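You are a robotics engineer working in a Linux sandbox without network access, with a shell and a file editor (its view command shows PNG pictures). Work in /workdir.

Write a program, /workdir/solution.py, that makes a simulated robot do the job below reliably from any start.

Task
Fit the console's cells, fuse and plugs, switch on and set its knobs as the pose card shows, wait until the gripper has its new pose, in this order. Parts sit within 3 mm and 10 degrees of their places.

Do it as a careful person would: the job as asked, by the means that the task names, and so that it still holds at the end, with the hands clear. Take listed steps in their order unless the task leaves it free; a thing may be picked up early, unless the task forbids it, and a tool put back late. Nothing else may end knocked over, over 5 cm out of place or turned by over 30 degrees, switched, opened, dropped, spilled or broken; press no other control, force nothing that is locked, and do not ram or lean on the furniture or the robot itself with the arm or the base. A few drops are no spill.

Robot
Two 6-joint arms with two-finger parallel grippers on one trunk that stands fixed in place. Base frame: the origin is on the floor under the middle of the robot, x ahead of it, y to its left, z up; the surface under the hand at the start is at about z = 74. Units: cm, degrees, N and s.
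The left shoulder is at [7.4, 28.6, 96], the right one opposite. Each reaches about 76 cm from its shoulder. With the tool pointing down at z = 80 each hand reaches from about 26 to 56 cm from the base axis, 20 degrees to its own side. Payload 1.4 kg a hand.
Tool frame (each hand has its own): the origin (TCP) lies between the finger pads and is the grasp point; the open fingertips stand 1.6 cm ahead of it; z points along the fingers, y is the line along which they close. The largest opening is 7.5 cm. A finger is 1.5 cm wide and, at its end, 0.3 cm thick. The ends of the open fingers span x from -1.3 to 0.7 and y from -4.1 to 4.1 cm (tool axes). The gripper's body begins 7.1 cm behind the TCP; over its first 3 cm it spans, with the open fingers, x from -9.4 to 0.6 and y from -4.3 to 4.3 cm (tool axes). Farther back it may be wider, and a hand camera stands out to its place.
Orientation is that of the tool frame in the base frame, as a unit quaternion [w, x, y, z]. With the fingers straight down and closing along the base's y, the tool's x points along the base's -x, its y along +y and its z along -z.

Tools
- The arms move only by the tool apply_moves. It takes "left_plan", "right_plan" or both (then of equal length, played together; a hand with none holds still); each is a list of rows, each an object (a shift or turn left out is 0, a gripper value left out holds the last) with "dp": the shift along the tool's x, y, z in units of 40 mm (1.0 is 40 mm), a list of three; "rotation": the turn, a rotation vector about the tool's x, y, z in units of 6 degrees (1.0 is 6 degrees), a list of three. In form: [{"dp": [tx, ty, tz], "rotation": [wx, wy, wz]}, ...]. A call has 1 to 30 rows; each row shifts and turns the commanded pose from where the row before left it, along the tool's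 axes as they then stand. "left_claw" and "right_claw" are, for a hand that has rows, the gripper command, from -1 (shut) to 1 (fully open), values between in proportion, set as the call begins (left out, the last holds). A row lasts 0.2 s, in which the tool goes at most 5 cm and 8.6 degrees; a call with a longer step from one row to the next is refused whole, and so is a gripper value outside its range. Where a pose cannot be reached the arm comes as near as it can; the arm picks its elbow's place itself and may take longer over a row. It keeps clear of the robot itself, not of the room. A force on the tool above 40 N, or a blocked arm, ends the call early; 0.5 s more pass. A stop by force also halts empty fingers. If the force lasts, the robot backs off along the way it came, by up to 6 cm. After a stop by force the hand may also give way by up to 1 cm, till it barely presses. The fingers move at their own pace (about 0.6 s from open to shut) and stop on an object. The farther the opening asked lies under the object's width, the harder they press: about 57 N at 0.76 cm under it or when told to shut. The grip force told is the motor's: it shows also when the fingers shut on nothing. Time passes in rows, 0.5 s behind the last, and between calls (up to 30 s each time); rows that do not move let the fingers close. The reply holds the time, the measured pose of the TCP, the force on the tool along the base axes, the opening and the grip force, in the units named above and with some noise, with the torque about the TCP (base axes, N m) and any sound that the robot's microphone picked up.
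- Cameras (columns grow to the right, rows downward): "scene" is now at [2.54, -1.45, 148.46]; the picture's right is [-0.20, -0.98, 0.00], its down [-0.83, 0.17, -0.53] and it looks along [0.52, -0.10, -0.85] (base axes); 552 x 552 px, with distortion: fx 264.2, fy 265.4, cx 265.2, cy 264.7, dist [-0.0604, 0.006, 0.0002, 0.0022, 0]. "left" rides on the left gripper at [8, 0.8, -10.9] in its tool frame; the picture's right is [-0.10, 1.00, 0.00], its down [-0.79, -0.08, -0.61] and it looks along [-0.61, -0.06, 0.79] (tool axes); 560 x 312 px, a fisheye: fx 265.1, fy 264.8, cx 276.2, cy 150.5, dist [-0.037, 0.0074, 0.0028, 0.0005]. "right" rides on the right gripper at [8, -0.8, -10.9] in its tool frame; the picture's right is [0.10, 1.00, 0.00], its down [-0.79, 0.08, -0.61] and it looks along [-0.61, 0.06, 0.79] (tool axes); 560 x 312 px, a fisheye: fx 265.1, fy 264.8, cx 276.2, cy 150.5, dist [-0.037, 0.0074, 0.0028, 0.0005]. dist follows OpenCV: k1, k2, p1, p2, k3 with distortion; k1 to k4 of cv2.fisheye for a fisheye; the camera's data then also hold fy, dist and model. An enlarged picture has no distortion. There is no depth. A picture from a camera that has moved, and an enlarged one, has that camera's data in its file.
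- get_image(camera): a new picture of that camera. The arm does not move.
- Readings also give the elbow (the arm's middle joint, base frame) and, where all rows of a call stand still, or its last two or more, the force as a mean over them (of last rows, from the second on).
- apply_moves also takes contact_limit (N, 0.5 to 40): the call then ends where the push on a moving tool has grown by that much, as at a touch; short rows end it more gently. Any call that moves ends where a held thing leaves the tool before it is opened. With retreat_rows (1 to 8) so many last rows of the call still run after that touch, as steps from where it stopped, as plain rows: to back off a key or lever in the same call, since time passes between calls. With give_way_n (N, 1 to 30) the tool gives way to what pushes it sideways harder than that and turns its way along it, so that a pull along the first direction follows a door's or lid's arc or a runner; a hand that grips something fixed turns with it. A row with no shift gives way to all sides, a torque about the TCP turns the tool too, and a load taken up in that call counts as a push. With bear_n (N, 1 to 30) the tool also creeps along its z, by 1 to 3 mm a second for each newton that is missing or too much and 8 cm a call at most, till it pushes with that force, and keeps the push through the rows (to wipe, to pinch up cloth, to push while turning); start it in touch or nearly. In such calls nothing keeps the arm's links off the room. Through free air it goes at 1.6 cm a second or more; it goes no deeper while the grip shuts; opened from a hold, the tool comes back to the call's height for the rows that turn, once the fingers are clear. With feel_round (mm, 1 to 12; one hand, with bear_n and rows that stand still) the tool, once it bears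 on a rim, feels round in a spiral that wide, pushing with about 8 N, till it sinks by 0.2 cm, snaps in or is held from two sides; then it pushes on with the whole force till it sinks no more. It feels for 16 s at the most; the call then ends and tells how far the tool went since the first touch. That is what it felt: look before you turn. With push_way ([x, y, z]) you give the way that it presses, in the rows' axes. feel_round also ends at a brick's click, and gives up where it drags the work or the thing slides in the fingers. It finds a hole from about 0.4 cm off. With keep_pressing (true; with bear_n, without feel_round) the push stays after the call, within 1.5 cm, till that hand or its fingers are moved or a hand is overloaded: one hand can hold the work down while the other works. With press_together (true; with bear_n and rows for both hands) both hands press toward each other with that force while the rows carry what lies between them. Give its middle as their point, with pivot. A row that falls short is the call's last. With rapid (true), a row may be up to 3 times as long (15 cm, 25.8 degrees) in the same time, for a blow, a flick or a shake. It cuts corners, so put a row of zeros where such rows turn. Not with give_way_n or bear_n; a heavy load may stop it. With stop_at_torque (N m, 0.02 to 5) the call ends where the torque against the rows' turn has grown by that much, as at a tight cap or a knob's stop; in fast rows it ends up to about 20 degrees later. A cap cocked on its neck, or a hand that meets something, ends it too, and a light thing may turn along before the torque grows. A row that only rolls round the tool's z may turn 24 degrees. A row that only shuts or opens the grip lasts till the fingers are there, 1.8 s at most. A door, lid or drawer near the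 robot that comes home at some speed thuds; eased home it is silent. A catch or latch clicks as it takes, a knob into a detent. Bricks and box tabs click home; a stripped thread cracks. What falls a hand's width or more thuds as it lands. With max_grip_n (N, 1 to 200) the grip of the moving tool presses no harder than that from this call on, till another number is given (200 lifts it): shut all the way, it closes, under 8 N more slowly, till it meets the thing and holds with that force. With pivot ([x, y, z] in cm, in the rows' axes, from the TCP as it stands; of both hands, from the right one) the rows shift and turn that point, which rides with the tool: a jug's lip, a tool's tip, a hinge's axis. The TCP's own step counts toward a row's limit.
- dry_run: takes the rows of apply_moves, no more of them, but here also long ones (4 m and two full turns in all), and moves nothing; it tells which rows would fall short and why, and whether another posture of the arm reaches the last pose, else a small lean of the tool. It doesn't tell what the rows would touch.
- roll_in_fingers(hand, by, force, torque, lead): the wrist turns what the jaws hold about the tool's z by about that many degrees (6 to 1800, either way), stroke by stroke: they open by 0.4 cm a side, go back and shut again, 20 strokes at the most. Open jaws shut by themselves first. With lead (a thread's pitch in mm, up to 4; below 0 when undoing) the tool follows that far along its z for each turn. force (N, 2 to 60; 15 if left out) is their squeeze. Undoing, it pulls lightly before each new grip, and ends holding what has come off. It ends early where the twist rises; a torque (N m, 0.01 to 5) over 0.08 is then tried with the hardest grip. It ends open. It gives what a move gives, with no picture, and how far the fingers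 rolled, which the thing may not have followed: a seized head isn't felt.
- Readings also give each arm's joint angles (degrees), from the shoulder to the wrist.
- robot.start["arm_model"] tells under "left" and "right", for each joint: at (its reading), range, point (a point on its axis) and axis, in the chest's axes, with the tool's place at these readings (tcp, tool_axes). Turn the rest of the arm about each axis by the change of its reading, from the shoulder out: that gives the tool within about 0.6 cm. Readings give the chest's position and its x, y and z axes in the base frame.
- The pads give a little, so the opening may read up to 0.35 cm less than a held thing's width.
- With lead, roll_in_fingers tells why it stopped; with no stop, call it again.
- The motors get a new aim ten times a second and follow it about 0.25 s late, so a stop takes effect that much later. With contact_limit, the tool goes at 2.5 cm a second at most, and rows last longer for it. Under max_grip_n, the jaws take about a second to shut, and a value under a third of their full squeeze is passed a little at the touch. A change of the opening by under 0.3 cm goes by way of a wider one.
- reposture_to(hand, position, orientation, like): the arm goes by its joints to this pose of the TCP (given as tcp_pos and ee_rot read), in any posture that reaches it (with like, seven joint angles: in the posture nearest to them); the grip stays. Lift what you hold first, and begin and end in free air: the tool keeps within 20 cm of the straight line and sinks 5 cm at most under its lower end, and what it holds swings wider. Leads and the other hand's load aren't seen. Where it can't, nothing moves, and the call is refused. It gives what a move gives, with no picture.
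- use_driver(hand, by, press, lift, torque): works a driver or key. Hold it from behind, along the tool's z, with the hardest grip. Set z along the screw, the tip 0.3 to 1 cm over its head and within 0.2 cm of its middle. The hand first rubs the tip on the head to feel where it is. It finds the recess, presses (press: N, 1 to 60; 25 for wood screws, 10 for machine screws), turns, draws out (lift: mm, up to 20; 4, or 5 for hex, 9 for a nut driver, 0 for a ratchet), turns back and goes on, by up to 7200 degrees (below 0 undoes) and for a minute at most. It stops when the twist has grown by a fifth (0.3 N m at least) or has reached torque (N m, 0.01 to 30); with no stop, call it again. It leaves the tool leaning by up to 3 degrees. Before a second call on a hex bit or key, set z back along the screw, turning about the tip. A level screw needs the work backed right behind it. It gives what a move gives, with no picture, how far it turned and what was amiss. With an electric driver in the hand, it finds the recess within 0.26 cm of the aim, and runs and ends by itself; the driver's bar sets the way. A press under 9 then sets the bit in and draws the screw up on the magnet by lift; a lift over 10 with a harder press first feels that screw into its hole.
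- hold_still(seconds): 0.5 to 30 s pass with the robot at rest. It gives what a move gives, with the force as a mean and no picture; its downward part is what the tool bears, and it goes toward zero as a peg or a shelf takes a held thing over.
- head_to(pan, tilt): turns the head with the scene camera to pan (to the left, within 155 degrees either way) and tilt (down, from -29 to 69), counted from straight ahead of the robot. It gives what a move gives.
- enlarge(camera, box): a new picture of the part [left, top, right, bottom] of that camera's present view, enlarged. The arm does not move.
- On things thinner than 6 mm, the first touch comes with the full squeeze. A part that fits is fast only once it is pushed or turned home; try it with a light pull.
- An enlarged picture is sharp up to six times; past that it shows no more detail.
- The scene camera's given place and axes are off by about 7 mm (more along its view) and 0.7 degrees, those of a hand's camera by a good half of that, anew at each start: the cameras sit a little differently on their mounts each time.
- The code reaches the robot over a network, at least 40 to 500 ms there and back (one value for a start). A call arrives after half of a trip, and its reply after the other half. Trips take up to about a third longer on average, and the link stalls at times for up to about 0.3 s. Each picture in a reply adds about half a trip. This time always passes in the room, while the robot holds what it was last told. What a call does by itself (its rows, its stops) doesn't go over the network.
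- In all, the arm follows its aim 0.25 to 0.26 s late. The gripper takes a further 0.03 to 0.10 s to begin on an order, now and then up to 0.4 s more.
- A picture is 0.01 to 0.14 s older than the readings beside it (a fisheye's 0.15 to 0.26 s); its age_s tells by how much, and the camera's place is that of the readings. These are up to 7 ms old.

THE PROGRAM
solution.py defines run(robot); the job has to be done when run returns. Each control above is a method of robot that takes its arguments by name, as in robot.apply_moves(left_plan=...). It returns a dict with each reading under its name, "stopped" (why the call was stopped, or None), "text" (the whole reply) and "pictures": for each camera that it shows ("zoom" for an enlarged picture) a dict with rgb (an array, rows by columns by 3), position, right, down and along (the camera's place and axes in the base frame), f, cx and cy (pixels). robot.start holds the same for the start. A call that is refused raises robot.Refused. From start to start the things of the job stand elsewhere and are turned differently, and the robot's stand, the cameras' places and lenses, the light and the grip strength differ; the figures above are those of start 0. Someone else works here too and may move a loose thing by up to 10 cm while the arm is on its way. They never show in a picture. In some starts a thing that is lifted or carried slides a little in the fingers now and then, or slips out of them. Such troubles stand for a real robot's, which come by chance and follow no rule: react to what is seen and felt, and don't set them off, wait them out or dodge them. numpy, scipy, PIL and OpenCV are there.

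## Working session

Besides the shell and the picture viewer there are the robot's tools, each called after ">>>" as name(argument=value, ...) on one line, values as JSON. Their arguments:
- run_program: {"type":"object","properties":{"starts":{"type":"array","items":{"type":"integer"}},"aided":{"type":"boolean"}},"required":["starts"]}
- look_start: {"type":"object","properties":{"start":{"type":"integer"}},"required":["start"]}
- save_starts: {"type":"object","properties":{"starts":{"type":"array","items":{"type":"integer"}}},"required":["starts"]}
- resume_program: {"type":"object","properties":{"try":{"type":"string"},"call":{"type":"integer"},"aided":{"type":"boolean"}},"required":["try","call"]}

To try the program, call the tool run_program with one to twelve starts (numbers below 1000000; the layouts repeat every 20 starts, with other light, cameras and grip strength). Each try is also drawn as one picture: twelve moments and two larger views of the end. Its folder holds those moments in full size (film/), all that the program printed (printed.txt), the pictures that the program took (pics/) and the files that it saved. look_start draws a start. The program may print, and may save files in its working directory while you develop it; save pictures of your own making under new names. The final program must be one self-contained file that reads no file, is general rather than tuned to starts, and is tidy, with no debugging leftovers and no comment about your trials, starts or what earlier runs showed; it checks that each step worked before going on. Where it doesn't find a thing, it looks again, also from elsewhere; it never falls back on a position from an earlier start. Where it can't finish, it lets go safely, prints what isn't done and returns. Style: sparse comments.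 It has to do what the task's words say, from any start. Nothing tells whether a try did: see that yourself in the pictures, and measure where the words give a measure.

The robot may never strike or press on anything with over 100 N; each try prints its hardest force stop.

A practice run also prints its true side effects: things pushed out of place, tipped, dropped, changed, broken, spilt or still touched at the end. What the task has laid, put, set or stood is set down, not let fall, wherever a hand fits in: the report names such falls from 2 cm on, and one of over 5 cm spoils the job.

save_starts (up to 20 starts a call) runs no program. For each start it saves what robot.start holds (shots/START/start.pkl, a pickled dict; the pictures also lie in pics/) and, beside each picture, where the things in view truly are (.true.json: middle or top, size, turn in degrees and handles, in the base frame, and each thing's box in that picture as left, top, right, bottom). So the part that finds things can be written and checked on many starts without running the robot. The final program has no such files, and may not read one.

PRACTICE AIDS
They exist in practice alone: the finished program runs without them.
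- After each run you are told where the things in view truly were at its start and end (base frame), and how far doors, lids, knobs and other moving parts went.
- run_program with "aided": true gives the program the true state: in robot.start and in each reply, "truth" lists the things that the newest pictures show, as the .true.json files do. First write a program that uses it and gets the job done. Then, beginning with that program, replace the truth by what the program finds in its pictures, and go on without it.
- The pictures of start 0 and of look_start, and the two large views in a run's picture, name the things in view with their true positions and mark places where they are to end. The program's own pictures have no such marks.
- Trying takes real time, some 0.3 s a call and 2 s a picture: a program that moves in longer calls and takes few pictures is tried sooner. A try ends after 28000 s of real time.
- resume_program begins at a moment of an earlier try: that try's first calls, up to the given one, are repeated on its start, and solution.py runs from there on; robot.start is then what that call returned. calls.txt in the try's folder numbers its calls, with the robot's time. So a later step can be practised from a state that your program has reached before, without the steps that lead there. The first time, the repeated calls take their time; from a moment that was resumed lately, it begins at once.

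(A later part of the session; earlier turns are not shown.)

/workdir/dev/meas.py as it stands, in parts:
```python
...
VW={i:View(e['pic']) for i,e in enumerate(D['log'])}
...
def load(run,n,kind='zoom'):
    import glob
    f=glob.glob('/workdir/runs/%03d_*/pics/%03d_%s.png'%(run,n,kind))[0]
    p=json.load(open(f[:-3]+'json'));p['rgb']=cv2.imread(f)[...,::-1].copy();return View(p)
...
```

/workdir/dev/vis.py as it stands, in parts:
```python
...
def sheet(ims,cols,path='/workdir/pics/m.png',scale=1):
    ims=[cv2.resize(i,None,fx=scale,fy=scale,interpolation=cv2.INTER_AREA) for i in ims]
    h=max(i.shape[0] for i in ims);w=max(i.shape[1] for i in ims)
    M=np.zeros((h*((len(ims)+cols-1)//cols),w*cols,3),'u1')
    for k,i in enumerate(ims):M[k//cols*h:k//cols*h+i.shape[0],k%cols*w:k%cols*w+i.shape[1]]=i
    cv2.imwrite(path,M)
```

View /workdir/pics/m.png

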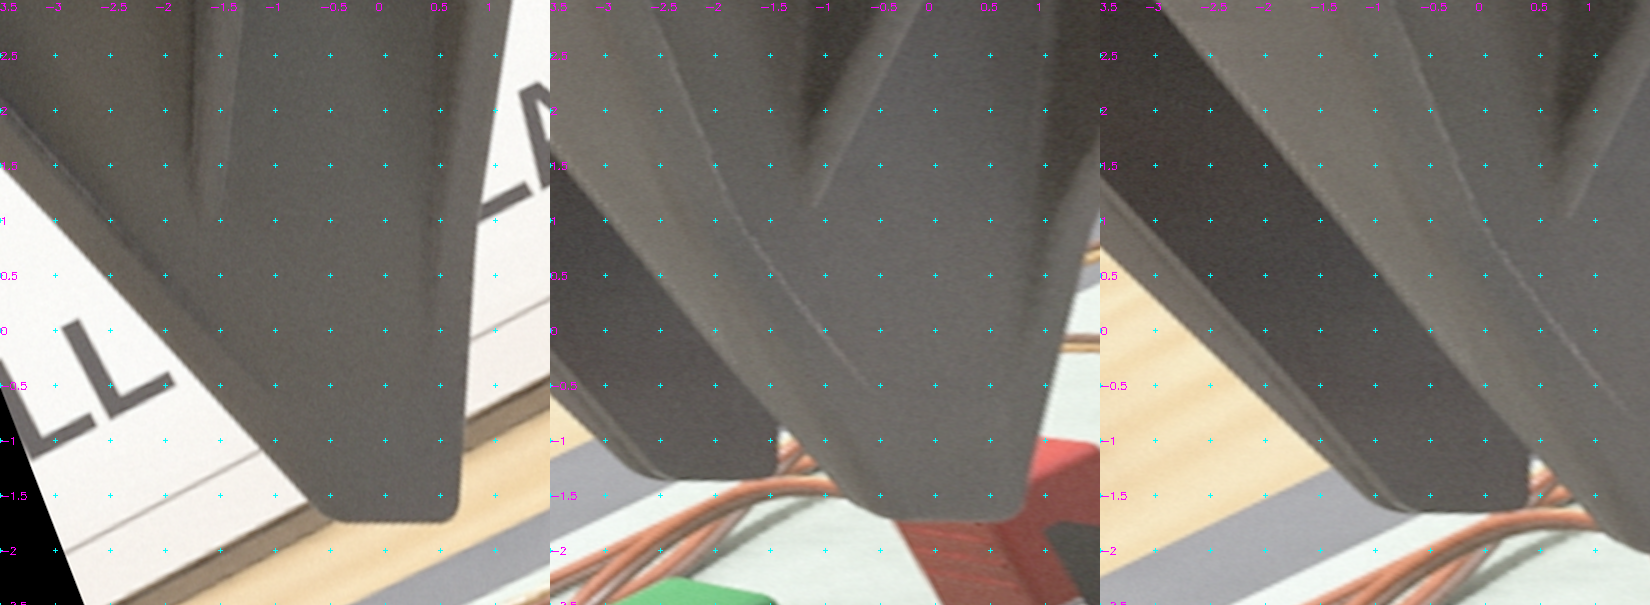

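```bash
cd /workdir; ls dev runs; cat dev/lib0.py
```

```text
dev:
Ts0.pkl
Ts1.pkl
ba.py
kin.py
lib0.py
meas.py
mont.py
t.py
vis.py

runs:
002_start1
003_start0
004_start0
005_start0
006_start0
007_start1
008_start1
009_start2
import numpy as np, pickle, json, cv2
from scipy.spatial.transform import Rotation as Rot
np.set_printoptions(precision=2,suppress=True,linewidth=160)
U=np.array([-1,-1,0])/2**.5;V=np.array([1,-1,0])/2**.5;C=np.array([49.1,-6.0,0])
def W(u,v,z): return C+u*U+v*V+np.array([0,0,z])
def rot(v): return cv2.Rodrigues(np.asarray(v,float))[0]
def rotvec(R): return Rot.from_matrix(R[:3,:3]).as_rotvec()
def frame(R=None,p=(0,0,0)):
    T=np.eye(4);T[:3,3]=p
    if R is not None:T[:3,:3]=R
    return T
inv=np.linalg.inv
def toolR(az,lean,roll=0):
    return rot([0,0,np.radians(az)])@rot([0,-np.radians(lean),0])@rot([np.radians(roll),0,0])@np.diag([-1.,1,-1])
def TT(p,az,lean): return frame(toolR(az,lean),W(*p))
J=[0,1,3,4,5,6]
class Kin:
    def __init__(s,m):
        s.at=np.radians(m['at'])[J];s.lim=np.radians(m['range'])[J]
        s.axis=np.array(m['axis'])[J];s.axis/=np.linalg.norm(s.axis,axis=1)[:,None]
        s.point=np.array(m['point'])[J]+[0,0,96]
        s.T0=frame(Rot.from_matrix(np.array(m['tool_axes']).T).as_matrix(),np.array(m['tcp'])+[0,0,96])
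    def fk(s,q,jac=False):
        T=np.eye(4);ax=[];pt=[]
        for a,p,d in zip(s.axis,s.point,q-s.at):
            ax.append(T[:3,:3]@a);pt.append(T[:3,:3]@p+T[:3,3])
            R=rot(a*d);T=T@frame(R,p-R@p)
        T=T@s.T0
        if not jac:return T
        ax=np.array(ax);return T,np.r_[np.cross(ax,T[:3,3]-np.array(pt)).T,ax.T]
    def ik(s,T,q0=None,margin=2):
        lo,hi=s.lim[:,0]+np.radians(margin),s.lim[:,1]-np.radians(margin)
        for q in ([q0] if q0 is not None else [])+[np.radians([20,50,60,60,90,j]) for j in (0,90,-90)]:
            for _ in range(60):
                F,Jm=s.fk(q,True);e=np.r_[T[:3,3]-F[:3,3],20*rotvec(T[:3,:3]@F[:3,:3].T)];Jm[3:]*=20
                if np.abs(e).max()<1e-4:return q
                d=np.linalg.solve(Jm.T@Jm+0.05*np.eye(6),Jm.T@e)
                q=np.clip(q+d*min(1,0.4/np.abs(d).max()),lo,hi)
def pose(r,h):
    q=r[h+'_ee_rot']
    return frame(Rot.from_quat([q[1],q[2],q[3],q[0]]).as_matrix(),r[h+'_tcp_pos'])
class Arm(Kin):
    def __init__(s,robot,h):
        Kin.__init__(s,robot.start['arm_model'][h])
        s.robot=robot;s.h=h;s.r=robot.start
        s.T=pose(robot.start,h);s.q=s.ik(s.T,s.at,0)
    def send(s,Ts,claw=None,**kw):
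        for i in range(0,len(Ts),30):
            rows=[]
            for T in Ts[i:i+30]:
                D=inv(s.T)@T;s.T=T
                rows.append({'dp':(D[:3,3]/4).tolist(),'rotation':(np.degrees(rotvec(D))/6).tolist()})
            a={s.h+'_plan':rows}
            if claw is not None:a[s.h+'_claw']=claw
            s.r=s.robot.apply_moves(**a,**kw)
            odd=[l for l in s.r['text'].split('\n') if not l.startswith(('time','left','right','chest','head'))]
            if odd:print('  >>',odd)
            if s.r['stopped']:
                print('STOP',s.r['stopped']);s.T=pose(s.r,s.h);break
        s.q=s.ik(s.T,s.q,-1)
        return s.r
    def go(s,T,claw=None,still=0,lift=0,**kw):
        q=s.ik(T,s.q)
        if q is None: print('UNREACHABLE');return None
        n=int(max(1,np.linalg.norm(T[:3,3]-s.T[:3,3])/2.5,np.degrees(np.abs(q-s.q).max())/4))+1
        Ts=[s.fk(s.q+(q-s.q)*k/n) for k in range(1,n+1)]
        return s.send(Ts+[Ts[-1]]*still,claw,**kw)
    def report(s,tag=''):
        T=pose(s.r,s.h)
        print(tag,'t',s.r['time'],'err',T[:3,3]-s.T[:3,3],'dq',np.degrees(s.ik(T,s.q,-2)-s.q),'F',s.r[s.h+'_force'],'w',s.r[s.h+'_grip_width'],s.r['stopped'] or '',s.r.get('sound',''))
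```

```bash
cd /workdir; cat dev/vis.py; cat dev/meas.py; cat dev/mont.py
```

```text
from lib0 import *
HUE=dict(red=0,orange=17,yellow=46,green=137,blue=218)
PAINT=dict(white=(1,1,1),red=(.85,.22,.22),orange=(.9,.38,.15),yellow=(1,.8,.2),green=(.22,.68,.33),blue=(.2,.42,.9),dark=(.25,.29,.34))
COL=['red','yellow','green','blue']
PAR=dict(pu=14.505,pv=7.205,k0=-11.2,kv=-3.4,r0=1.597,r1=1.803,s0=-12.2,sp=3.4,sv=4.6,su=1.4,sh=1.2,w0=12.2,wv=-3.6,wu=1.1,wh=1.5)
def box(c,size):
    return np.array(c)+np.array([[x,y,z] for x in(-.5,.5) for y in(-.5,.5) for z in(-.5,.5)])*size
def ring(c,r,n=24):
    a=np.linspace(0,2*np.pi,n,endpoint=False);return np.array(c)+r*np.c_[np.cos(a),np.sin(a),0*a]
def solids(g=PAR):
    S=[]
    for i,c in enumerate(COL):
        S.append((c,np.r_[ring([g['k0']+6*i,g['kv'],0],1.28),ring([g['k0']+6*i,g['kv'],2.1],1.28)]))
        S.append(('dark',box([g['s0']+g['sp']*i,g['sv'],.5],[1.85,1.3,1.0])))
    for u in(4.25,11.1):
        for v in(2.15,5.5):
            S.append(('dark',box([u-.1,v,.7],[5.8,2.1,1.4])));S.append(('orange',box([u+2.85,v,.8],[.3,2.1,1.2])))
    S.append(('orange',box([-12,.8,.35],[2.3,.8,.7])))
    S.append(('red',box([g['w0'],g['wv'],.4],[1.8,2.6,.8])))
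    return S
def rect_edges(c,half,step,paint,inside=True):
    out=[]
    for ax in(0,1):
        for s in(-1,1):
            n=np.zeros(3);n[ax]=s;t=np.zeros(3);t[1-ax]=1
            for k in np.linspace(-1,1,int(2*step[1-ax]))*(half[1-ax]-.2):
                out.append((np.array([c[0],c[1],0])+n*half[ax]+t*k,n if inside else -n,paint))
    return out
def print_edges(g=PAR):
    E=[(p-[0,0,.017],n,c) for p,n,c in rect_edges((0,0),(g['pu'],g['pv']),(30,15),'dark',False)]
    E+=[(p+[0,0,.03],n,c) for p,n,c in rect_edges((g['w0'],g['wv']),(g['wu'],g['wh']),(3,4),'dark')]
    for i,c in enumerate(COL):
        E+=rect_edges((g['s0']+g['sp']*i,g['sv']),(g['su'],g['sh']),(4,4),c)
        for k in range(10):
            for d in(9,18):
                a=np.radians(225-27*k-d);n=np.array([np.cos(a),np.sin(a),0]);o=np.array([g['k0']+6*i,g['kv'],0])
                E+=[(o+g['r1']*n,n,c),(o+g['r0']*n,-n,c)]
    return np.array([e[0] for e in E]),np.array([e[1] for e in E]),np.array([PAINT[e[2]] for e in E])
def apply(T,P): return P@T[:3,:3].T+T[:3,3]
def twist(x): return frame(rot(x[3:]),x[:3])
class View:
    def __init__(s,pic):
        s.rgb=pic['rgb'].astype('f4');s.f=pic['f'];s.c=np.array([pic['cx'],pic['cy']])-.5
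        s.told=frame(Rot.from_matrix(np.c_[pic['right'],pic['down'],pic['along']]).as_matrix(),pic['position'])
        s.h,s.w=s.rgb.shape[:2];s.soft=cv2.GaussianBlur(s.rgb,(0,0),.7)
    def px(s,Pc): return Pc[...,:2]/np.maximum(Pc[...,2:],.5)*s.f+s.c
    def inside(s,x,m=0): return (x[...,0]>m)&(x[...,1]>m)&(x[...,0]<s.w-1-m)&(x[...,1]<s.h-1-m)
    def at(s,x,img=None):
        x=x.astype('f4');return cv2.remap(s.soft if img is None else img,x[...,0],x[...,1],cv2.INTER_LINEAR,borderMode=cv2.BORDER_REPLICATE)
    def masks(s,k=1):
        im=cv2.resize(s.soft,(s.w//k,s.h//k),interpolation=cv2.INTER_AREA)
        h,sat,v=cv2.split(cv2.cvtColor(im/255,cv2.COLOR_RGB2HSV))
        M={c:np.clip(1.5-np.abs((h-a+180)%360-180)/(22 if a>90 else 10),0,1)*np.clip((sat-.35)/.15,0,1)*(v>.12) for c,a in HUE.items()}
        M['white']=np.clip((.3-sat)/.1,0,1)*np.clip((v-.3)/.2,0,1)
        M['dark']=np.clip((.36-v)/.1,0,1)*np.clip((.5-sat)/.1,0,1)
        return M
def fill(img,x,val):
    cv2.fillConvexPoly(img,cv2.convexHull(np.round(np.clip(x,-5000,5000)*8).astype('i4')),val,shift=3)
def coarse(v,T,reach=.16):
    k=7;m=int(reach*v.f/k);M=v.masks(k);names=list(M);h,w=M['red'].shape
    lab=np.full((h+2*m,w+2*m),-1,'f4')
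    g=PAR;flat=[('white',box([u,0,0],[1,2*g['pv'],0])) for u in np.linspace(-14.1,14.1,30)]+[(c,box([g['s0']+g['sp']*i,g['sv'],0],[2.8,2.4,0])) for i,c in enumerate(COL)]
    for c,P in flat+sorted(solids(),key=lambda e:-np.linalg.norm(apply(T,e[1]).mean(0))):
        Pc=apply(T,P)
        if Pc[:,2].min()>1: fill(lab,(v.px(Pc)+.5)/k-.5+m,names.index(c))
    wt=dict(white=.3,dark=.15)
    obs=np.dstack([M[c]*wt.get(c,1) for c in names]).astype('f4')
    tot=obs.sum(2,keepdims=True)-obs[...,-1:]
    obs=obs-.5*(tot-obs)*(tot>0)
    mod=np.dstack([lab==i for i in range(len(names))]).astype('f4')
    best=(-1e9,)
    for ang in(-6,-3,0,3,6):
        for sc in(.86,.93,1,1.07,1.15):
            A=cv2.getRotationMatrix2D((w/2+m,h/2+m),ang,sc)
            sco=sum(cv2.matchTemplate(cv2.warpAffine(mod[...,i],A,lab.shape[::-1]),obs[...,i],cv2.TM_CCORR) for i in range(len(names)))/sc**.5
            j=np.unravel_index(sco.argmax(),sco.shape)
            if sco[j]>best[0]:best=(sco[j],A,j)
    _,A,j=best
    P=np.array([[u,y,.5] for u in np.linspace(-14,14,15) for y in np.linspace(-7,7,8)]);Pc=apply(T,P);x=v.px(Pc)
    ok=v.inside(x,-20)&(Pc[:,2]>2);P=P[ok];x=(x[ok]+.5)/k-.5+m
    x=(x@A[:,:2].T+A[:,2]-[j[1],j[0]]+.5)*k-.5
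    T0=T
    for _ in range(4):
        obs=[(np.r_[P,P],np.repeat(np.eye(2),len(P),0),np.r_[x,x],np.full(2*len(P),1/15))]
        T=solve([v],obs,T,T0,(1,.05),1e3)[0]
    return T
def solve(views,obs,T,T0,sig,cut,cams=None):
    H=np.diag(np.repeat(1/np.array(sig,float)**2,3));D=T@inv(T0)
    g=-H@np.r_[D[:3,3],rotvec(D)];res=[]
    for v,(P,n,x,w) in zip(views,obs):
        Pc=apply(T,P);r=((x-v.px(Pc))*n).sum(1)
        d=np.c_[n,-(n*Pc[:,:2]).sum(1)/Pc[:,2]]*(v.f/Pc[:,2:])
        Jm=np.c_[d,np.cross(Pc,d)];ww=w**2/(1+(r/cut)**2)**2
        H=H+Jm.T@(Jm*ww[:,None]);g=g+Jm.T@(ww*r);res.append(r)
    return twist(np.linalg.solve(H,g))@T,np.concatenate(res),H
def print_hits(v,T,E,reach,extra=()):
    P,N,paint=E;Pc=apply(T,P);x=v.px(Pc)
    t=v.px(apply(T,P+.01*np.cross(N,[0,0,1])))-x;n=t[:,::-1]*[1,-1];n/=np.linalg.norm(n,axis=1)[:,None]+1e-9
    out=((v.px(apply(T,P+.01*N))-x)*n).sum(1);n*=np.sign(out)[:,None]
    hid=np.zeros((v.h,v.w),'u1')
    for _,S in solids():
        Sc=apply(T,S)
        if Sc[:,2].min()>1: fill(hid,v.px(Sc),1)
    hid=cv2.dilate(hid,np.ones((5,5),'u1'))
    ok=v.inside(x,4)&(Pc[:,2]>2)&(v.at(x[None],hid)[0]==0)&(np.abs(out)>.01*7)
    idx=np.flatnonzero(ok)
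    if len(idx)<5:return P[:0],n[:0],x[:0],np.zeros(0),idx[:0]
    P,n,x,paint=P[ok],n[ok],x[ok],paint[ok]
    s=np.arange(-reach-3,reach+3.1,.5)
    I=v.at(x[:,None]+s[None,:,None]*n[:,None])+6
    a,b=I[:,:-8],I[:,8:]
    want=np.log(paint)[:,None];got=np.log(a/b)
    cos=(got*want).sum(2)/(np.linalg.norm(got,axis=2)*np.linalg.norm(want,axis=2)+1e-6)
    neutral=np.exp(-(np.log(b.max(2)/b.min(2))/.5)**2)
    grad=((I[:,6:-2]-I[:,2:-6])*(1-paint)[:,None]).sum(2)/((1-paint)**2).sum(1)[:,None]/b.mean(2).max(1,keepdims=True)
    sco=grad*np.clip((cos-.8)/.12,0,1)*neutral
    j=np.clip(sco.argmax(1),2,sco.shape[1]-3);i=np.arange(len(j))
    good=sco[i,j]>.12
    j=np.clip(j+np.array([grad[i,j+d] for d in(-2,-1,0,1,2)]).argmax(0)-2,1,sco.shape[1]-2)
    l,m,r=grad[i,j-1],grad[i,j],grad[i,j+1]
    off=s[4:-4][j]+.5*np.clip(.5*(l-r)/np.minimum(l-2*m+r,-1e-6),-1,1)
    return P[good],n[good],(x+off[:,None]*n)[good],np.full(good.sum(),1/.7),idx[good]
def fit_console(v,T,E,sig=(.7,.04),reaches=(14,10,6,4,2,2)):
    T0=T
    for reach in reaches:
        o=print_hits(v,T,E,reach)
        for cut in(reach,reach/2,max(reach/4,.6)):
            T,r,H=solve([v],[o[:4]],T,T0,sig,cut)
    return T,r,H,o
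def draw(v,T,o=None,S=None,k=1):
    im=cv2.resize(v.rgb.astype('u1'),None,fx=k,fy=k,interpolation=cv2.INTER_CUBIC)[...,::-1].copy()
    for _,P in (solids() if S is None else S):
        Pc=apply(T,P)
        if Pc[:,2].min()>1: cv2.polylines(im,[cv2.convexHull(np.round(((v.px(Pc)+.5)*k-.5)*8).astype('i4'))],True,(255,255,0),1,cv2.LINE_AA,3)
    if o is not None:
        r=((o[2]-v.px(apply(T,o[0])))*o[1]).sum(1)
        for x,e in zip(o[2],r): cv2.circle(im,tuple(int(a) for a in np.round((x+.5)*k-.5)),1,(0,255,0) if abs(e)<.8 else (255,0,255),-1)
    return im
def sheet(ims,cols,path='/workdir/pics/m.png',scale=1):
    ims=[cv2.resize(i,None,fx=scale,fy=scale,interpolation=cv2.INTER_AREA) for i in ims]
    h=max(i.shape[0] for i in ims);w=max(i.shape[1] for i in ims)
    M=np.zeros((h*((len(ims)+cols-1)//cols),w*cols,3),'u1')
    for k,i in enumerate(ims):M[k//cols*h:k//cols*h+i.shape[0],k%cols*w:k%cols*w+i.shape[1]]=i
    cv2.imwrite(path,M)
import sys;sys.path.insert(0,'/workdir/dev')
from vis import *
import os
D=pickle.load(open('/workdir/runs/006_start0/log.pkl','rb'))
VW={i:View(e['pic']) for i,e in enumerate(D['log'])}
if not os.path.exists('/workdir/dev/Ts1.pkl'):
    Ts=pickle.load(open('/workdir/dev/Ts0.pkl','rb'));E=print_edges()
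    for i in list(Ts):
        Ts[i]=fit_console(VW[i],Ts[i],E,sig=(5,.3),reaches=(4,3,2,2))[0]
        if D['log'][i+1]['tag']=='near': Ts[i+1]=inv(VW[i+1].told)@VW[i].told@Ts[i]
    pickle.dump(Ts,open('/workdir/dev/Ts1.pkl','wb'))
Ts=pickle.load(open('/workdir/dev/Ts1.pkl','rb'))
def wire(im,v,T,B,to,col=(255,255,0)):
    x=to(v.px(apply(T,B)))
    if len(B)==8:
        for a in range(8):
            for b in(1,2,4):
                if not a&b: cv2.line(im,tuple(np.round(x[a]*8).astype(int).tolist()),tuple(np.round(x[a|b]*8).astype(int).tolist()),col,1,cv2.LINE_AA,3)
    else: cv2.polylines(im,[cv2.convexHull(np.round(x*8).astype('i4'))],True,col,1,cv2.LINE_AA,3)
def crop(i,c,half,boxes=(),N=440,gain=1.,gam=.7,v=None,T=None):
    if v is None: v=VW[i];T=Ts[i]
    pc=apply(T,np.array([c],float))[0];x0=v.px(pc);k=N/2/(half*v.f/pc[2])
    sg=1 if D['log'][i]['cam']=='scene' else -1
    A=np.array([[sg*k,0,N/2-sg*k*x0[0]],[0,sg*k,N/2-sg*k*x0[1]]])
    im=(255*np.clip(gain*cv2.warpAffine(v.rgb,A,(N,N),flags=cv2.INTER_CUBIC)/255,0,1)**gam).astype('u1')[...,::-1].copy()
    for B in boxes: wire(im,v,T,B,lambda x:x@A[:,:2].T+A[:,2])
    cv2.putText(im,str(i),(3,14),0,.5,(255,0,255));return im
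def plane(i,axis,val,lo,hi,S=120,gam=.6,tick=.5,v=None,T=None):
    if v is None: v=VW[i];T=Ts[i]
    ax=[a for a in range(3) if a!=axis]
    a,b=np.meshgrid(np.arange(lo[0],hi[0],1/S),np.arange(hi[1],lo[1],-1/S));P=np.zeros(a.shape+(3,));P[...,axis]=val;P[...,ax[0]]=a;P[...,ax[1]]=b
    x=v.px(apply(T,P)).astype('f4');im=(255*np.clip(cv2.remap(v.rgb,x[...,0],x[...,1],cv2.INTER_CUBIC)/255,0,1)**gam).astype('u1')[...,::-1].copy()
    for p in np.arange(np.ceil(lo[0]/tick)*tick,hi[0],tick):
        cv2.putText(im,'%g'%round(p,2),(int((p-lo[0])*S)-10,10),0,.35,(255,0,255))
        for q in np.arange(np.ceil(lo[1]/tick)*tick,hi[1],tick):
            cv2.drawMarker(im,(int(round((p-lo[0])*S)),int(round((hi[1]-q)*S))),(255,255,0),cv2.MARKER_CROSS,4)
            cv2.putText(im,'%g'%round(q,2),(0,int((hi[1]-q)*S)+4),0,.35,(255,0,255))
    return im
def load(run,n,kind='zoom'):
    import glob
    f=glob.glob('/workdir/runs/%03d_*/pics/%03d_%s.png'%(run,n,kind))[0]
    p=json.load(open(f[:-3]+'json'));p['rgb']=cv2.imread(f)[...,::-1].copy();return View(p)
TK=frame(np.c_[U,V,[0,0,1]],[49.1,-6.0,78.3])
def fix(v):
    return fit_console(v,coarse(v,inv(v.told)@TK),print_edges(),sig=(3,.2))[0]
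def mount(h):
    s=1 if h=='left' else -1
    return frame(Rot.from_matrix(np.array([[-.1*s,1,0],[-.79,-.08*s,-.61],[-.61,-.06*s,.79]]).T).as_matrix(),[8,.8*s,-10.9])
import sys
from PIL import Image, ImageDraw
def mont(files,out,cols=3,rot=False,scale=1.0):
    ims=[Image.open(f).convert('RGB') for f in files]
    if rot: ims=[i.rotate(180) for i in ims]
    if scale!=1: ims=[i.resize((int(i.width*scale),int(i.height*scale)),Image.LANCZOS) for i in ims]
    w=max(i.width for i in ims);h=max(i.height for i in ims)
    M=Image.new('RGB',(w*min(cols,len(ims)),h*((len(ims)+cols-1)//cols)))
    for k,(i,f) in enumerate(zip(ims,files)):
        ImageDraw.Draw(i).text((3,3),f.split('/')[-1],fill=(255,0,255))
        M.paste(i,(w*(k%cols),h*(k//cols)))
    M.save(out)
if __name__=='__main__':
    a=sys.argv[1:];cols=3;rot=False;scale=1
    while a[0].startswith('-'):
        if a[0]=='-r':rot=True;a=a[1:]
        elif a[0]=='-c':cols=int(a[1]);a=a[2:]
        elif a[0]=='-s':scale=float(a[1]);a=a[2:]
    mont(a,'/workdir/pics/m.png',cols,rot,scale)
```

View /workdir/start0/pics/000_scene.png

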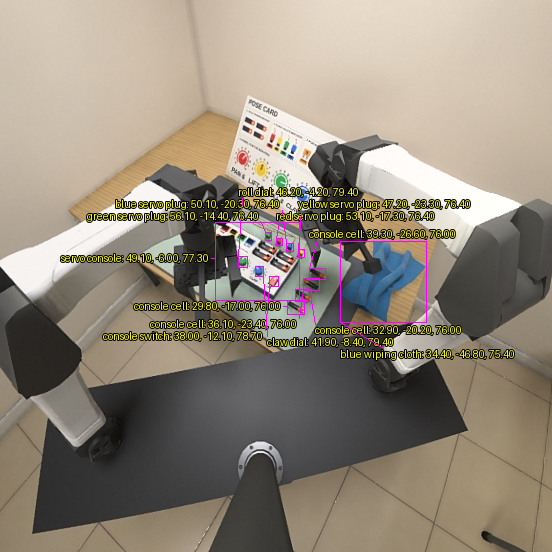

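```bash
cd /workdir; python3 - <<'E'
import pickle
D=pickle.load(open('runs/006_start0/log.pkl','rb'))
for i,e in enumerate(D['log']): print(i,e['tag'],e['cam'],round(e['pic']['f']),e['pic']['rgb'].shape,[k for k in e if k not in('pic','tag','cam')])
E
cat runs/006_start0/printed.txt | head -50; ls runs/007_start1/pics; cat dev/kin.py
```

```text
0 scene scene 1032 (552, 552, 3) ['box', 'left', 'right', 'cmd']
1 scene scene 1609 (552, 552, 3) ['box', 'left', 'right', 'cmd']
2 scene scene 1612 (552, 552, 3) ['box', 'left', 'right', 'cmd']
3 scene scene 1607 (552, 552, 3) ['box', 'left', 'right', 'cmd']
4 wide right 342 (560, 560, 3) ['box', 'left', 'right', 'cmd']
5 wide right 342 (560, 560, 3) ['box', 'left', 'right', 'cmd']
6 wide right 342 (560, 560, 3) ['box', 'left', 'right', 'cmd']
7 wide right 342 (560, 560, 3) ['box', 'left', 'right', 'cmd']
8 wide right 342 (560, 560, 3) ['box', 'left', 'right', 'cmd']
9 wide right 342 (560, 560, 3) ['box', 'left', 'right', 'cmd']
10 wide right 342 (560, 560, 3) ['box', 'left', 'right', 'cmd']
11 near right 1274 (560, 560, 3) ['box', 'left', 'right', 'cmd']
12 wide right 342 (560, 560, 3) ['box', 'left', 'right', 'cmd']
13 near right 1134 (560, 560, 3) ['box', 'left', 'right', 'cmd']
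14 wide right 342 (560, 560, 3) ['box', 'left', 'right', 'cmd']
15 near right 1157 (560, 560, 3) ['box', 'left', 'right', 'cmd']
16 wide right 342 (560, 560, 3) ['box', 'left', 'right', 'cmd']
17 wide right 342 (560, 560, 3) ['box', 'left', 'right', 'cmd']
18 near right 1071 (560, 560, 3) ['box', 'left', 'right', 'cmd']
19 wide right 342 (560, 560, 3) ['box', 'left', 'right', 'cmd']
20 near right 1104 (560, 560, 3) ['box', 'left', 'right', 'cmd']
21 wide right 342 (560, 560, 3) ['box', 'left', 'right', 'cmd']
22 near right 1104 (560, 560, 3) ['box', 'left', 'right', 'cmd']
23 wide right 342 (560, 560, 3) ['box', 'left', 'right', 'cmd']
24 wide right 342 (560, 560, 3) ['box', 'left', 'right', 'cmd']
25 near right 1152 (560, 560, 3) ['box', 'left', 'right', 'cmd']
26 wide right 342 (560, 560, 3) ['box', 'left', 'right', 'cmd']
27 near right 1097 (560, 560, 3) ['box', 'left', 'right', 'cmd']
28 wide right 342 (560, 560, 3) ['box', 'left', 'right', 'cmd']
29 near right 1081 (560, 560, 3) ['box', 'left', 'right', 'cmd']
30 wide right 342 (560, 560, 3) ['box', 'left', 'right', 'cmd']
31 near right 1097 (560, 560, 3) ['box', 'left', 'right', 'cmd']
32 wide right 342 (560, 560, 3) ['box', 'left', 'right', 'cmd']
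33 near right 1145 (560, 560, 3) ['box', 'left', 'right', 'cmd']
34 wide right 342 (560, 560, 3) ['box', 'left', 'right', 'cmd']
35 near right 1175 (560, 560, 3) ['box', 'left', 'right', 'cmd']
36 wide right 342 (560, 560, 3) ['box', 'left', 'right', 'cmd']
37 near right 1079 (560, 560, 3) ['box', 'left', 'right', 'cmd']
38 wide right 342 (560, 560, 3) ['box', 'left', 'right', 'cmd']
39 near right 1170 (560, 560, 3) ['box', 'left', 'right', 'cmd']
40 wide left 342 (560, 560, 3) ['box', 'left', 'right', 'cmd']
41 wide left 342 (560, 560, 3) ['box', 'left', 'right', 'cmd']
42 near left 1088 (560, 560, 3) ['box', 'left', 'right', 'cmd']
43 wide left 342 (560, 560, 3) ['box', 'left', 'right', 'cmd']
44 near left 1128 (560, 560, 3) ['box', 'left', 'right', 'cmd']
45 wide left 342 (560, 560, 3) ['box', 'left', 'right', 'cmd']
46 wide left 342 (560, 560, 3) ['box', 'left', 'right', 'cmd']
47 wide left 342 (560, 560, 3) ['box', 'left', 'right', 'cmd']
48 near left 1198 (560, 560, 3) ['box', 'left', 'right', 'cmd']
49 wide left 342 (560, 560, 3) ['box', 'left', 'right', 'cmd']
50 near left 1102 (560, 560, 3) ['box', 'left', 'right', 'cmd']
51 wide left 342 (560, 560, 3) ['box', 'left', 'right', 'cmd']
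52 near left 1100 (560, 560, 3) ['box', 'left', 'right', 'cmd']
53 wide left 342 (560, 560, 3) ['box', 'left', 'right', 'cmd']
54 finger left 880 (560, 560, 3) ['box', 'left', 'right', 'cmd']
55 finger right 734 (560, 560, 3) ['box', 'left', 'right', 'cmd']
56 finger left 1190 (560, 560, 3) ['box', 'left', 'right', 'cmd']
57 finger right 734 (560, 560, 3) ['box', 'left', 'right', 'cmd']
 t 14.0 err [-0.08 -0.03  0.4 ] dq [-0.02 -0.52 -0.1   0.5  -0.11 -0.2 ] F [-1.3, -1.5, -0.2] w 7.49  
 t 17.5 err [-0.   -0.17  0.31] dq [-0.21 -0.81  0.72 -0.26 -0.09 -0.24] F [-0.7, -1.2, -0.5] w 7.49  
 t 20.3 err [-0.04 -0.46  0.38] dq [-0.25 -0.74  0.53  0.34  0.52 -0.24] F [-2.2, -0.7, -0.7] w 7.49  
 t 23.5 err [ 0.4  -0.22  0.87] dq [-0.16 -0.42 -1.01  0.62  0.68 -0.35] F [0.2, -0.7, 0.3] w 7.49  
 t 26.7 err [0.15 0.26 0.56] dq [ 0.26 -0.78  0.61 -0.87  0.41  0.26] F [1.4, 1.2, -0.3] w 7.49  
 t 30.5 err [-0.12  0.08 -0.75] dq [ 0.1   0.87  0.19 -0.25 -0.21 -0.25] F [0.9, 1.1, 0.2] w 7.49  
 t 36.2 err [-0.11  0.32 -0.51] dq [ 0.37  0.91 -0.34 -0.16 -0.24 -0.43] F [2.1, 1.1, 0.9] w 7.49  
 t 39.7 err [-0.04  0.36 -0.38] dq [ 0.37  1.03 -0.76  0.41 -0.24  0.55] F [1.6, 1.1, -0.9] w 7.49  
 t 44.2 err [-0.12 -0.09  0.46] dq [-0.16 -1.44  1.7  -0.74 -0.37 -0.14] F [-2.4, -2.0, -1.1] w 7.49  
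 t 51.2 err [ 0.17 -0.1  -0.61] dq [-0.14  1.   -0.38 -0.25  0.32  0.45] F [2.3, 1.2, 0.7] w 7.49  
 t 57.8 err [ 0.33 -0.25  0.81] dq [-0.37 -0.76 -0.36  0.16  0.16  0.53] F [0.0, -0.1, -0.4] w 7.49  
 t 61.9 err [-0.13  0.1  -0.55] dq [ 0.32  0.81 -0.07 -0.12  0.32  0.35] F [1.1, 1.0, -0.9] w 7.49  
 t 65.1 err [-0.41 -0.07  0.17] dq [ 0.25 -0.73  0.94  0.12  0.32  0.43] F [-1.6, -0.3, 0.7] w 7.49  
 t 72.3 err [-0.02  0.09  0.3 ] dq [ 0.22 -0.6   0.37 -0.12  0.09 -0.69] F [-2.3, -1.2, -0.7] w 7.49  
 t 78.4 err [0.12 0.1  0.56] dq [ 0.14 -0.75  0.03 -0.05  0.04 -0.34] F [-0.4, 0.1, 0.7] w 7.49  
 t 85.3 err [ 0.   -0.41  0.28] dq [-0.34 -0.74  0.77 -0.28  0.52  0.45] F [-1.0, -1.0, 0.2] w 7.49  
 t 89.9 err [-0.18  0.24 -0.76] dq [ 0.29  1.14 -0.3   0.07 -0.23 -0.43] F [1.8, 1.4, 0.0] w 7.49  
 t 96.5 err [ 0.28 -0.27 -0.5 ] dq [-0.25  0.81 -0.14 -0.78  0.57  0.56] F [2.1, -0.4, 0.0] w 7.49  
 t 103.8 err [ 0.02 -0.18  0.21] dq [-0.4  -0.8   0.86 -0.58 -0.56 -0.72] F [-1.5, -0.8, -0.4] w 7.49  
 t 110.3 err [ 0.02 -0.14 -0.46] dq [-0.26  1.04 -0.64  0.36 -0.13  0.39] F [1.4, -0.1, -0.4] w 7.49  
 t 115.1 err [-0.06  0.06 -0.26] dq [ 0.19  0.97 -0.65  0.6  -0.01 -0.46] F [1.0, 0.7, 0.2] w 7.49  
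 t 121.8 err [-0.09  0.06 -0.23] dq [ 0.17  0.66 -0.23  0.08 -0.05 -0.53] F [1.5, 0.3, 0.6] w 7.49  
 t 133.0 err [-0.38  0.4   0.3 ] dq [-0.06 -1.57  2.09 -0.27  0.63  0.57] F [-2.5, 2.0, -0.5] w 7.49  
 t 135.9 err [0.34 0.49 0.47] dq [-0.43 -1.37  1.9  -1.24  0.31 -0.46] F [-0.8, 0.6, 0.5] w 7.49  
 t 139.6 err [-0.14  0.41 -1.17] dq [-0.29  0.91  0.35  0.08 -0.24 -0.28] F [2.3, -1.6, -0.6] w 7.49  
 t 143.3 err [-0.41 -0.13 -0.87] dq [ 0.29  0.58  0.65 -0.25  0.08  0.63] F [0.0, 1.2, -1.5] w 7.49  
 t 146.4 err [0.17 0.04 0.56] dq [-0.24 -0.68  0.19 -0.2  -0.4  -0.22] F [-1.7, 1.5, -1.1] w 7.49  
UNREACHABLE
 t 150.3 err [-0.4  -0.11 -0.94] dq [ 0.3   1.05 -0.21  0.46 -0.1  -0.45] F [1.8, -1.2, -0.5] w 7.49  
 t 154.0 err [-0.07 -0.06  0.55] dq [ 0.16 -0.94  0.66 -0.05  0.42  0.48] F [-2.4, 0.1, 0.0] w 7.49  
 t 158.5 err [ 0.08 -0.11  0.55] dq [ 0.15 -0.86  0.57 -0.41  0.34  0.36] F [-2.9, 0.6, -0.2] w 7.49  
 t 161.8 err [-0.05  0.18 -0.57] dq [-0.27  0.02  1.19 -0.82 -0.47 -0.26] F [-1.6, 1.3, -1.5] w 7.49  
0.15 [-1.98 -3.25  4.05 -0.19  0.82 -0.14] [0.0, 0.5, 0.1]
0.3 [-1.89 -2.92  3.94 -0.17  0.87 -0.05] [-2.2, -0.9, -1.8]
0.45 [-1.85 -3.04  4.46 -0.58  0.9  -0.01] [0.6, 0.7, 0.9]
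0.6 [-1.85 -2.88  4.44 -0.34  0.75 -0.08] [-0.4, -0.8, 0.5]
0.75 [-1.73 -2.54  4.48 -0.03  0.87 -0.13] [-0.8, -0.2, 1.3]
0.9 [-1.68 -2.32  4.46  0.13  0.89 -0.08] [-1.1, 0.4, 0.3]
1.05 [-1.49 -1.74  4.32  0.64  1.26  0.3 ] [-1.2, -0.8, -0.4]
1.2 [-1.35 -1.75  4.29  0.75  1.17  0.3 ] [0.1, -0.3, 0.2]
1.05 [-1.37 -1.64  4.27  1.02  1.15  0.3 ] [0.7, 0.5, 0.1]
0.9 [-1.41 -1.56  4.14  1.08  1.13  0.27] [-0.9, -0.5, 1.0]
0.75 [-1.5  -1.57  4.13  0.51  1.14  0.3 ] [0.0, 0.1, -0.3]
0.6 [-1.57 -1.66  4.34  0.04  1.16  0.37] [1.3, -0.2, 0.2]
0.45 [-1.68 -1.59  4.29 -0.09  0.91  0.04] [-1.1, -0.2, 0.2]
0.3 [-1.76 -1.48  3.83  0.16  0.76  0.01] [-1.0, 0.1, -0.6]
0.15 [-1.81 -1.61  3.93 -0.04  0.6  -0.13] [2.4, 1.5, -0.5]
0.0 [-1.95 -1.53  3.72 -0.39  0.56 -0.14] [0.4, 0.3, 0.5]
-0.15 [-2.04 -1.45  3.37 -0.23  0.55 -0.1 ] [-0.9, -0.7, -0.6]
-0.3 [-2.32 -1.49  3.31 -0.41  0.3  -0.7 ] [0.6, 0.5, 0.0]
000_left.json
000_left.png
000_right.json
000_right.png
000_scene.json
000_scene.png
005_zoom.json
005_zoom.png
007_zoom.json
007_zoom.png
010_zoom.json
010_zoom.png
012_zoom.json
012_zoom.png
014_zoom.json
014_zoom.png
018_zoom.json
018_zoom.png
020_zoom.json
020_zoom.png
023_zoom.json
023_zoom.png
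025_zoom.json
025_zoom.png
027_zoom.json
027_zoom.png
030_zoom.json
030_zoom.png
032_zoom.json
032_zoom.png
033_zoom.json
033_zoom.png
036_zoom.json
036_zoom.png
037_zoom.json
037_zoom.png
import numpy as np, pickle
from scipy.spatial.transform import Rotation as Rot
from scipy.optimize import least_squares
def fk(m,q,chest=np.array([0,0,96.])):
    R=np.eye(3);t=np.zeros(3)
    for i in range(7):
        a=np.array(m['axis'][i]);p=np.array(m['point'][i])
        if not a.any(): continue
        r=Rot.from_rotvec(a/np.linalg.norm(a)*np.radians(q[i]-m['at'][i])).as_matrix()
        t=t+R@(p-r@p);R=R@r
    return R@np.array(m['tcp'])+t+chest, R@np.array(m['tool_axes']).T
def ik(m,p,R,q0=None):
    idx=[0,1,3,4,5,6]
    lo=np.array([m['range'][i][0] for i in idx]);hi=np.array([m['range'][i][1] for i in idx])
    def f(x):
        q=np.zeros(7);q[idx]=x
        pp,RR=fk(m,q)
        return np.r_[pp-p,20*Rot.from_matrix(RR@R.T).as_rotvec()]
    best=None
    for j7 in (0,-100,100):
        x0=np.array(m['at'])[idx];x0[5]=j7
        s=least_squares(f,x0,bounds=(lo,hi))
        if best is None or s.cost<best.cost: best=s
    return best.x,np.sqrt(2*best.cost)
def toolR(az,lean,roll=0):
    # az: azimuth of the tool's -x; lean: tip swung outward along az
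    R0=np.diag([-1.,1,-1])
    return Rot.from_euler('z',az,degrees=True).as_matrix()@Rot.from_euler('y',-lean,degrees=True).as_matrix()@Rot.from_euler('x',roll,degrees=True).as_matrix()@R0
U=np.array([-1,-1,0])/2**.5;V=np.array([1,-1,0])/2**.5;C=np.array([49.1,-6.0,0])
def W(u,v,z): return C+u*U+v*V+np.array([0,0,z])
if __name__=='__main__':
    d=pickle.load(open('/workdir/shots/0/start.pkl','rb'));M=d['arm_model']
    np.set_printoptions(precision=0,suppress=True)
    for name,p in dict(pan_sock=W(-12.3,5.3,81),claw_sock=W(-2.4,5.3,81),fusehold=W(-12.3,1.5,80),fuse=W(-19.5,-4,77),green=W(1,10.9,77.5),pan=W(-11.2,-3.3,80),lift=W(-5.2,-3.3,80),roll=W(.8,-3.3,80),claw=W(6.8,-3.3,80),bay=W(4.5,5.5,80)).items():
        for h,az in (('right',45),('left',-45),('left',45),('left',-135),('right',-45),('right',135)):
            for lean in range(0,50,5):
                q,e=ik(M[h],p,toolR(az,lean))
                if e<0.05: print(name,h,az,'lean',lean,q);break
```

```bash
cd /workdir; python3 - <<'E'
import sys;sys.path.insert(0,'dev')
from meas import *
ims=[]
for i in (0,4,7,10,12,19,24,30,41):
    im=VW[i].rgb.astype('u1')[...,::-1].copy()
    if i: im=im[::-1,::-1].copy()
    cv2.putText(im,str(i),(3,14),0,.5,(255,0,255));ims.append(im)
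sheet(ims,3,scale=.9)
E
```

```text
(no output)
```

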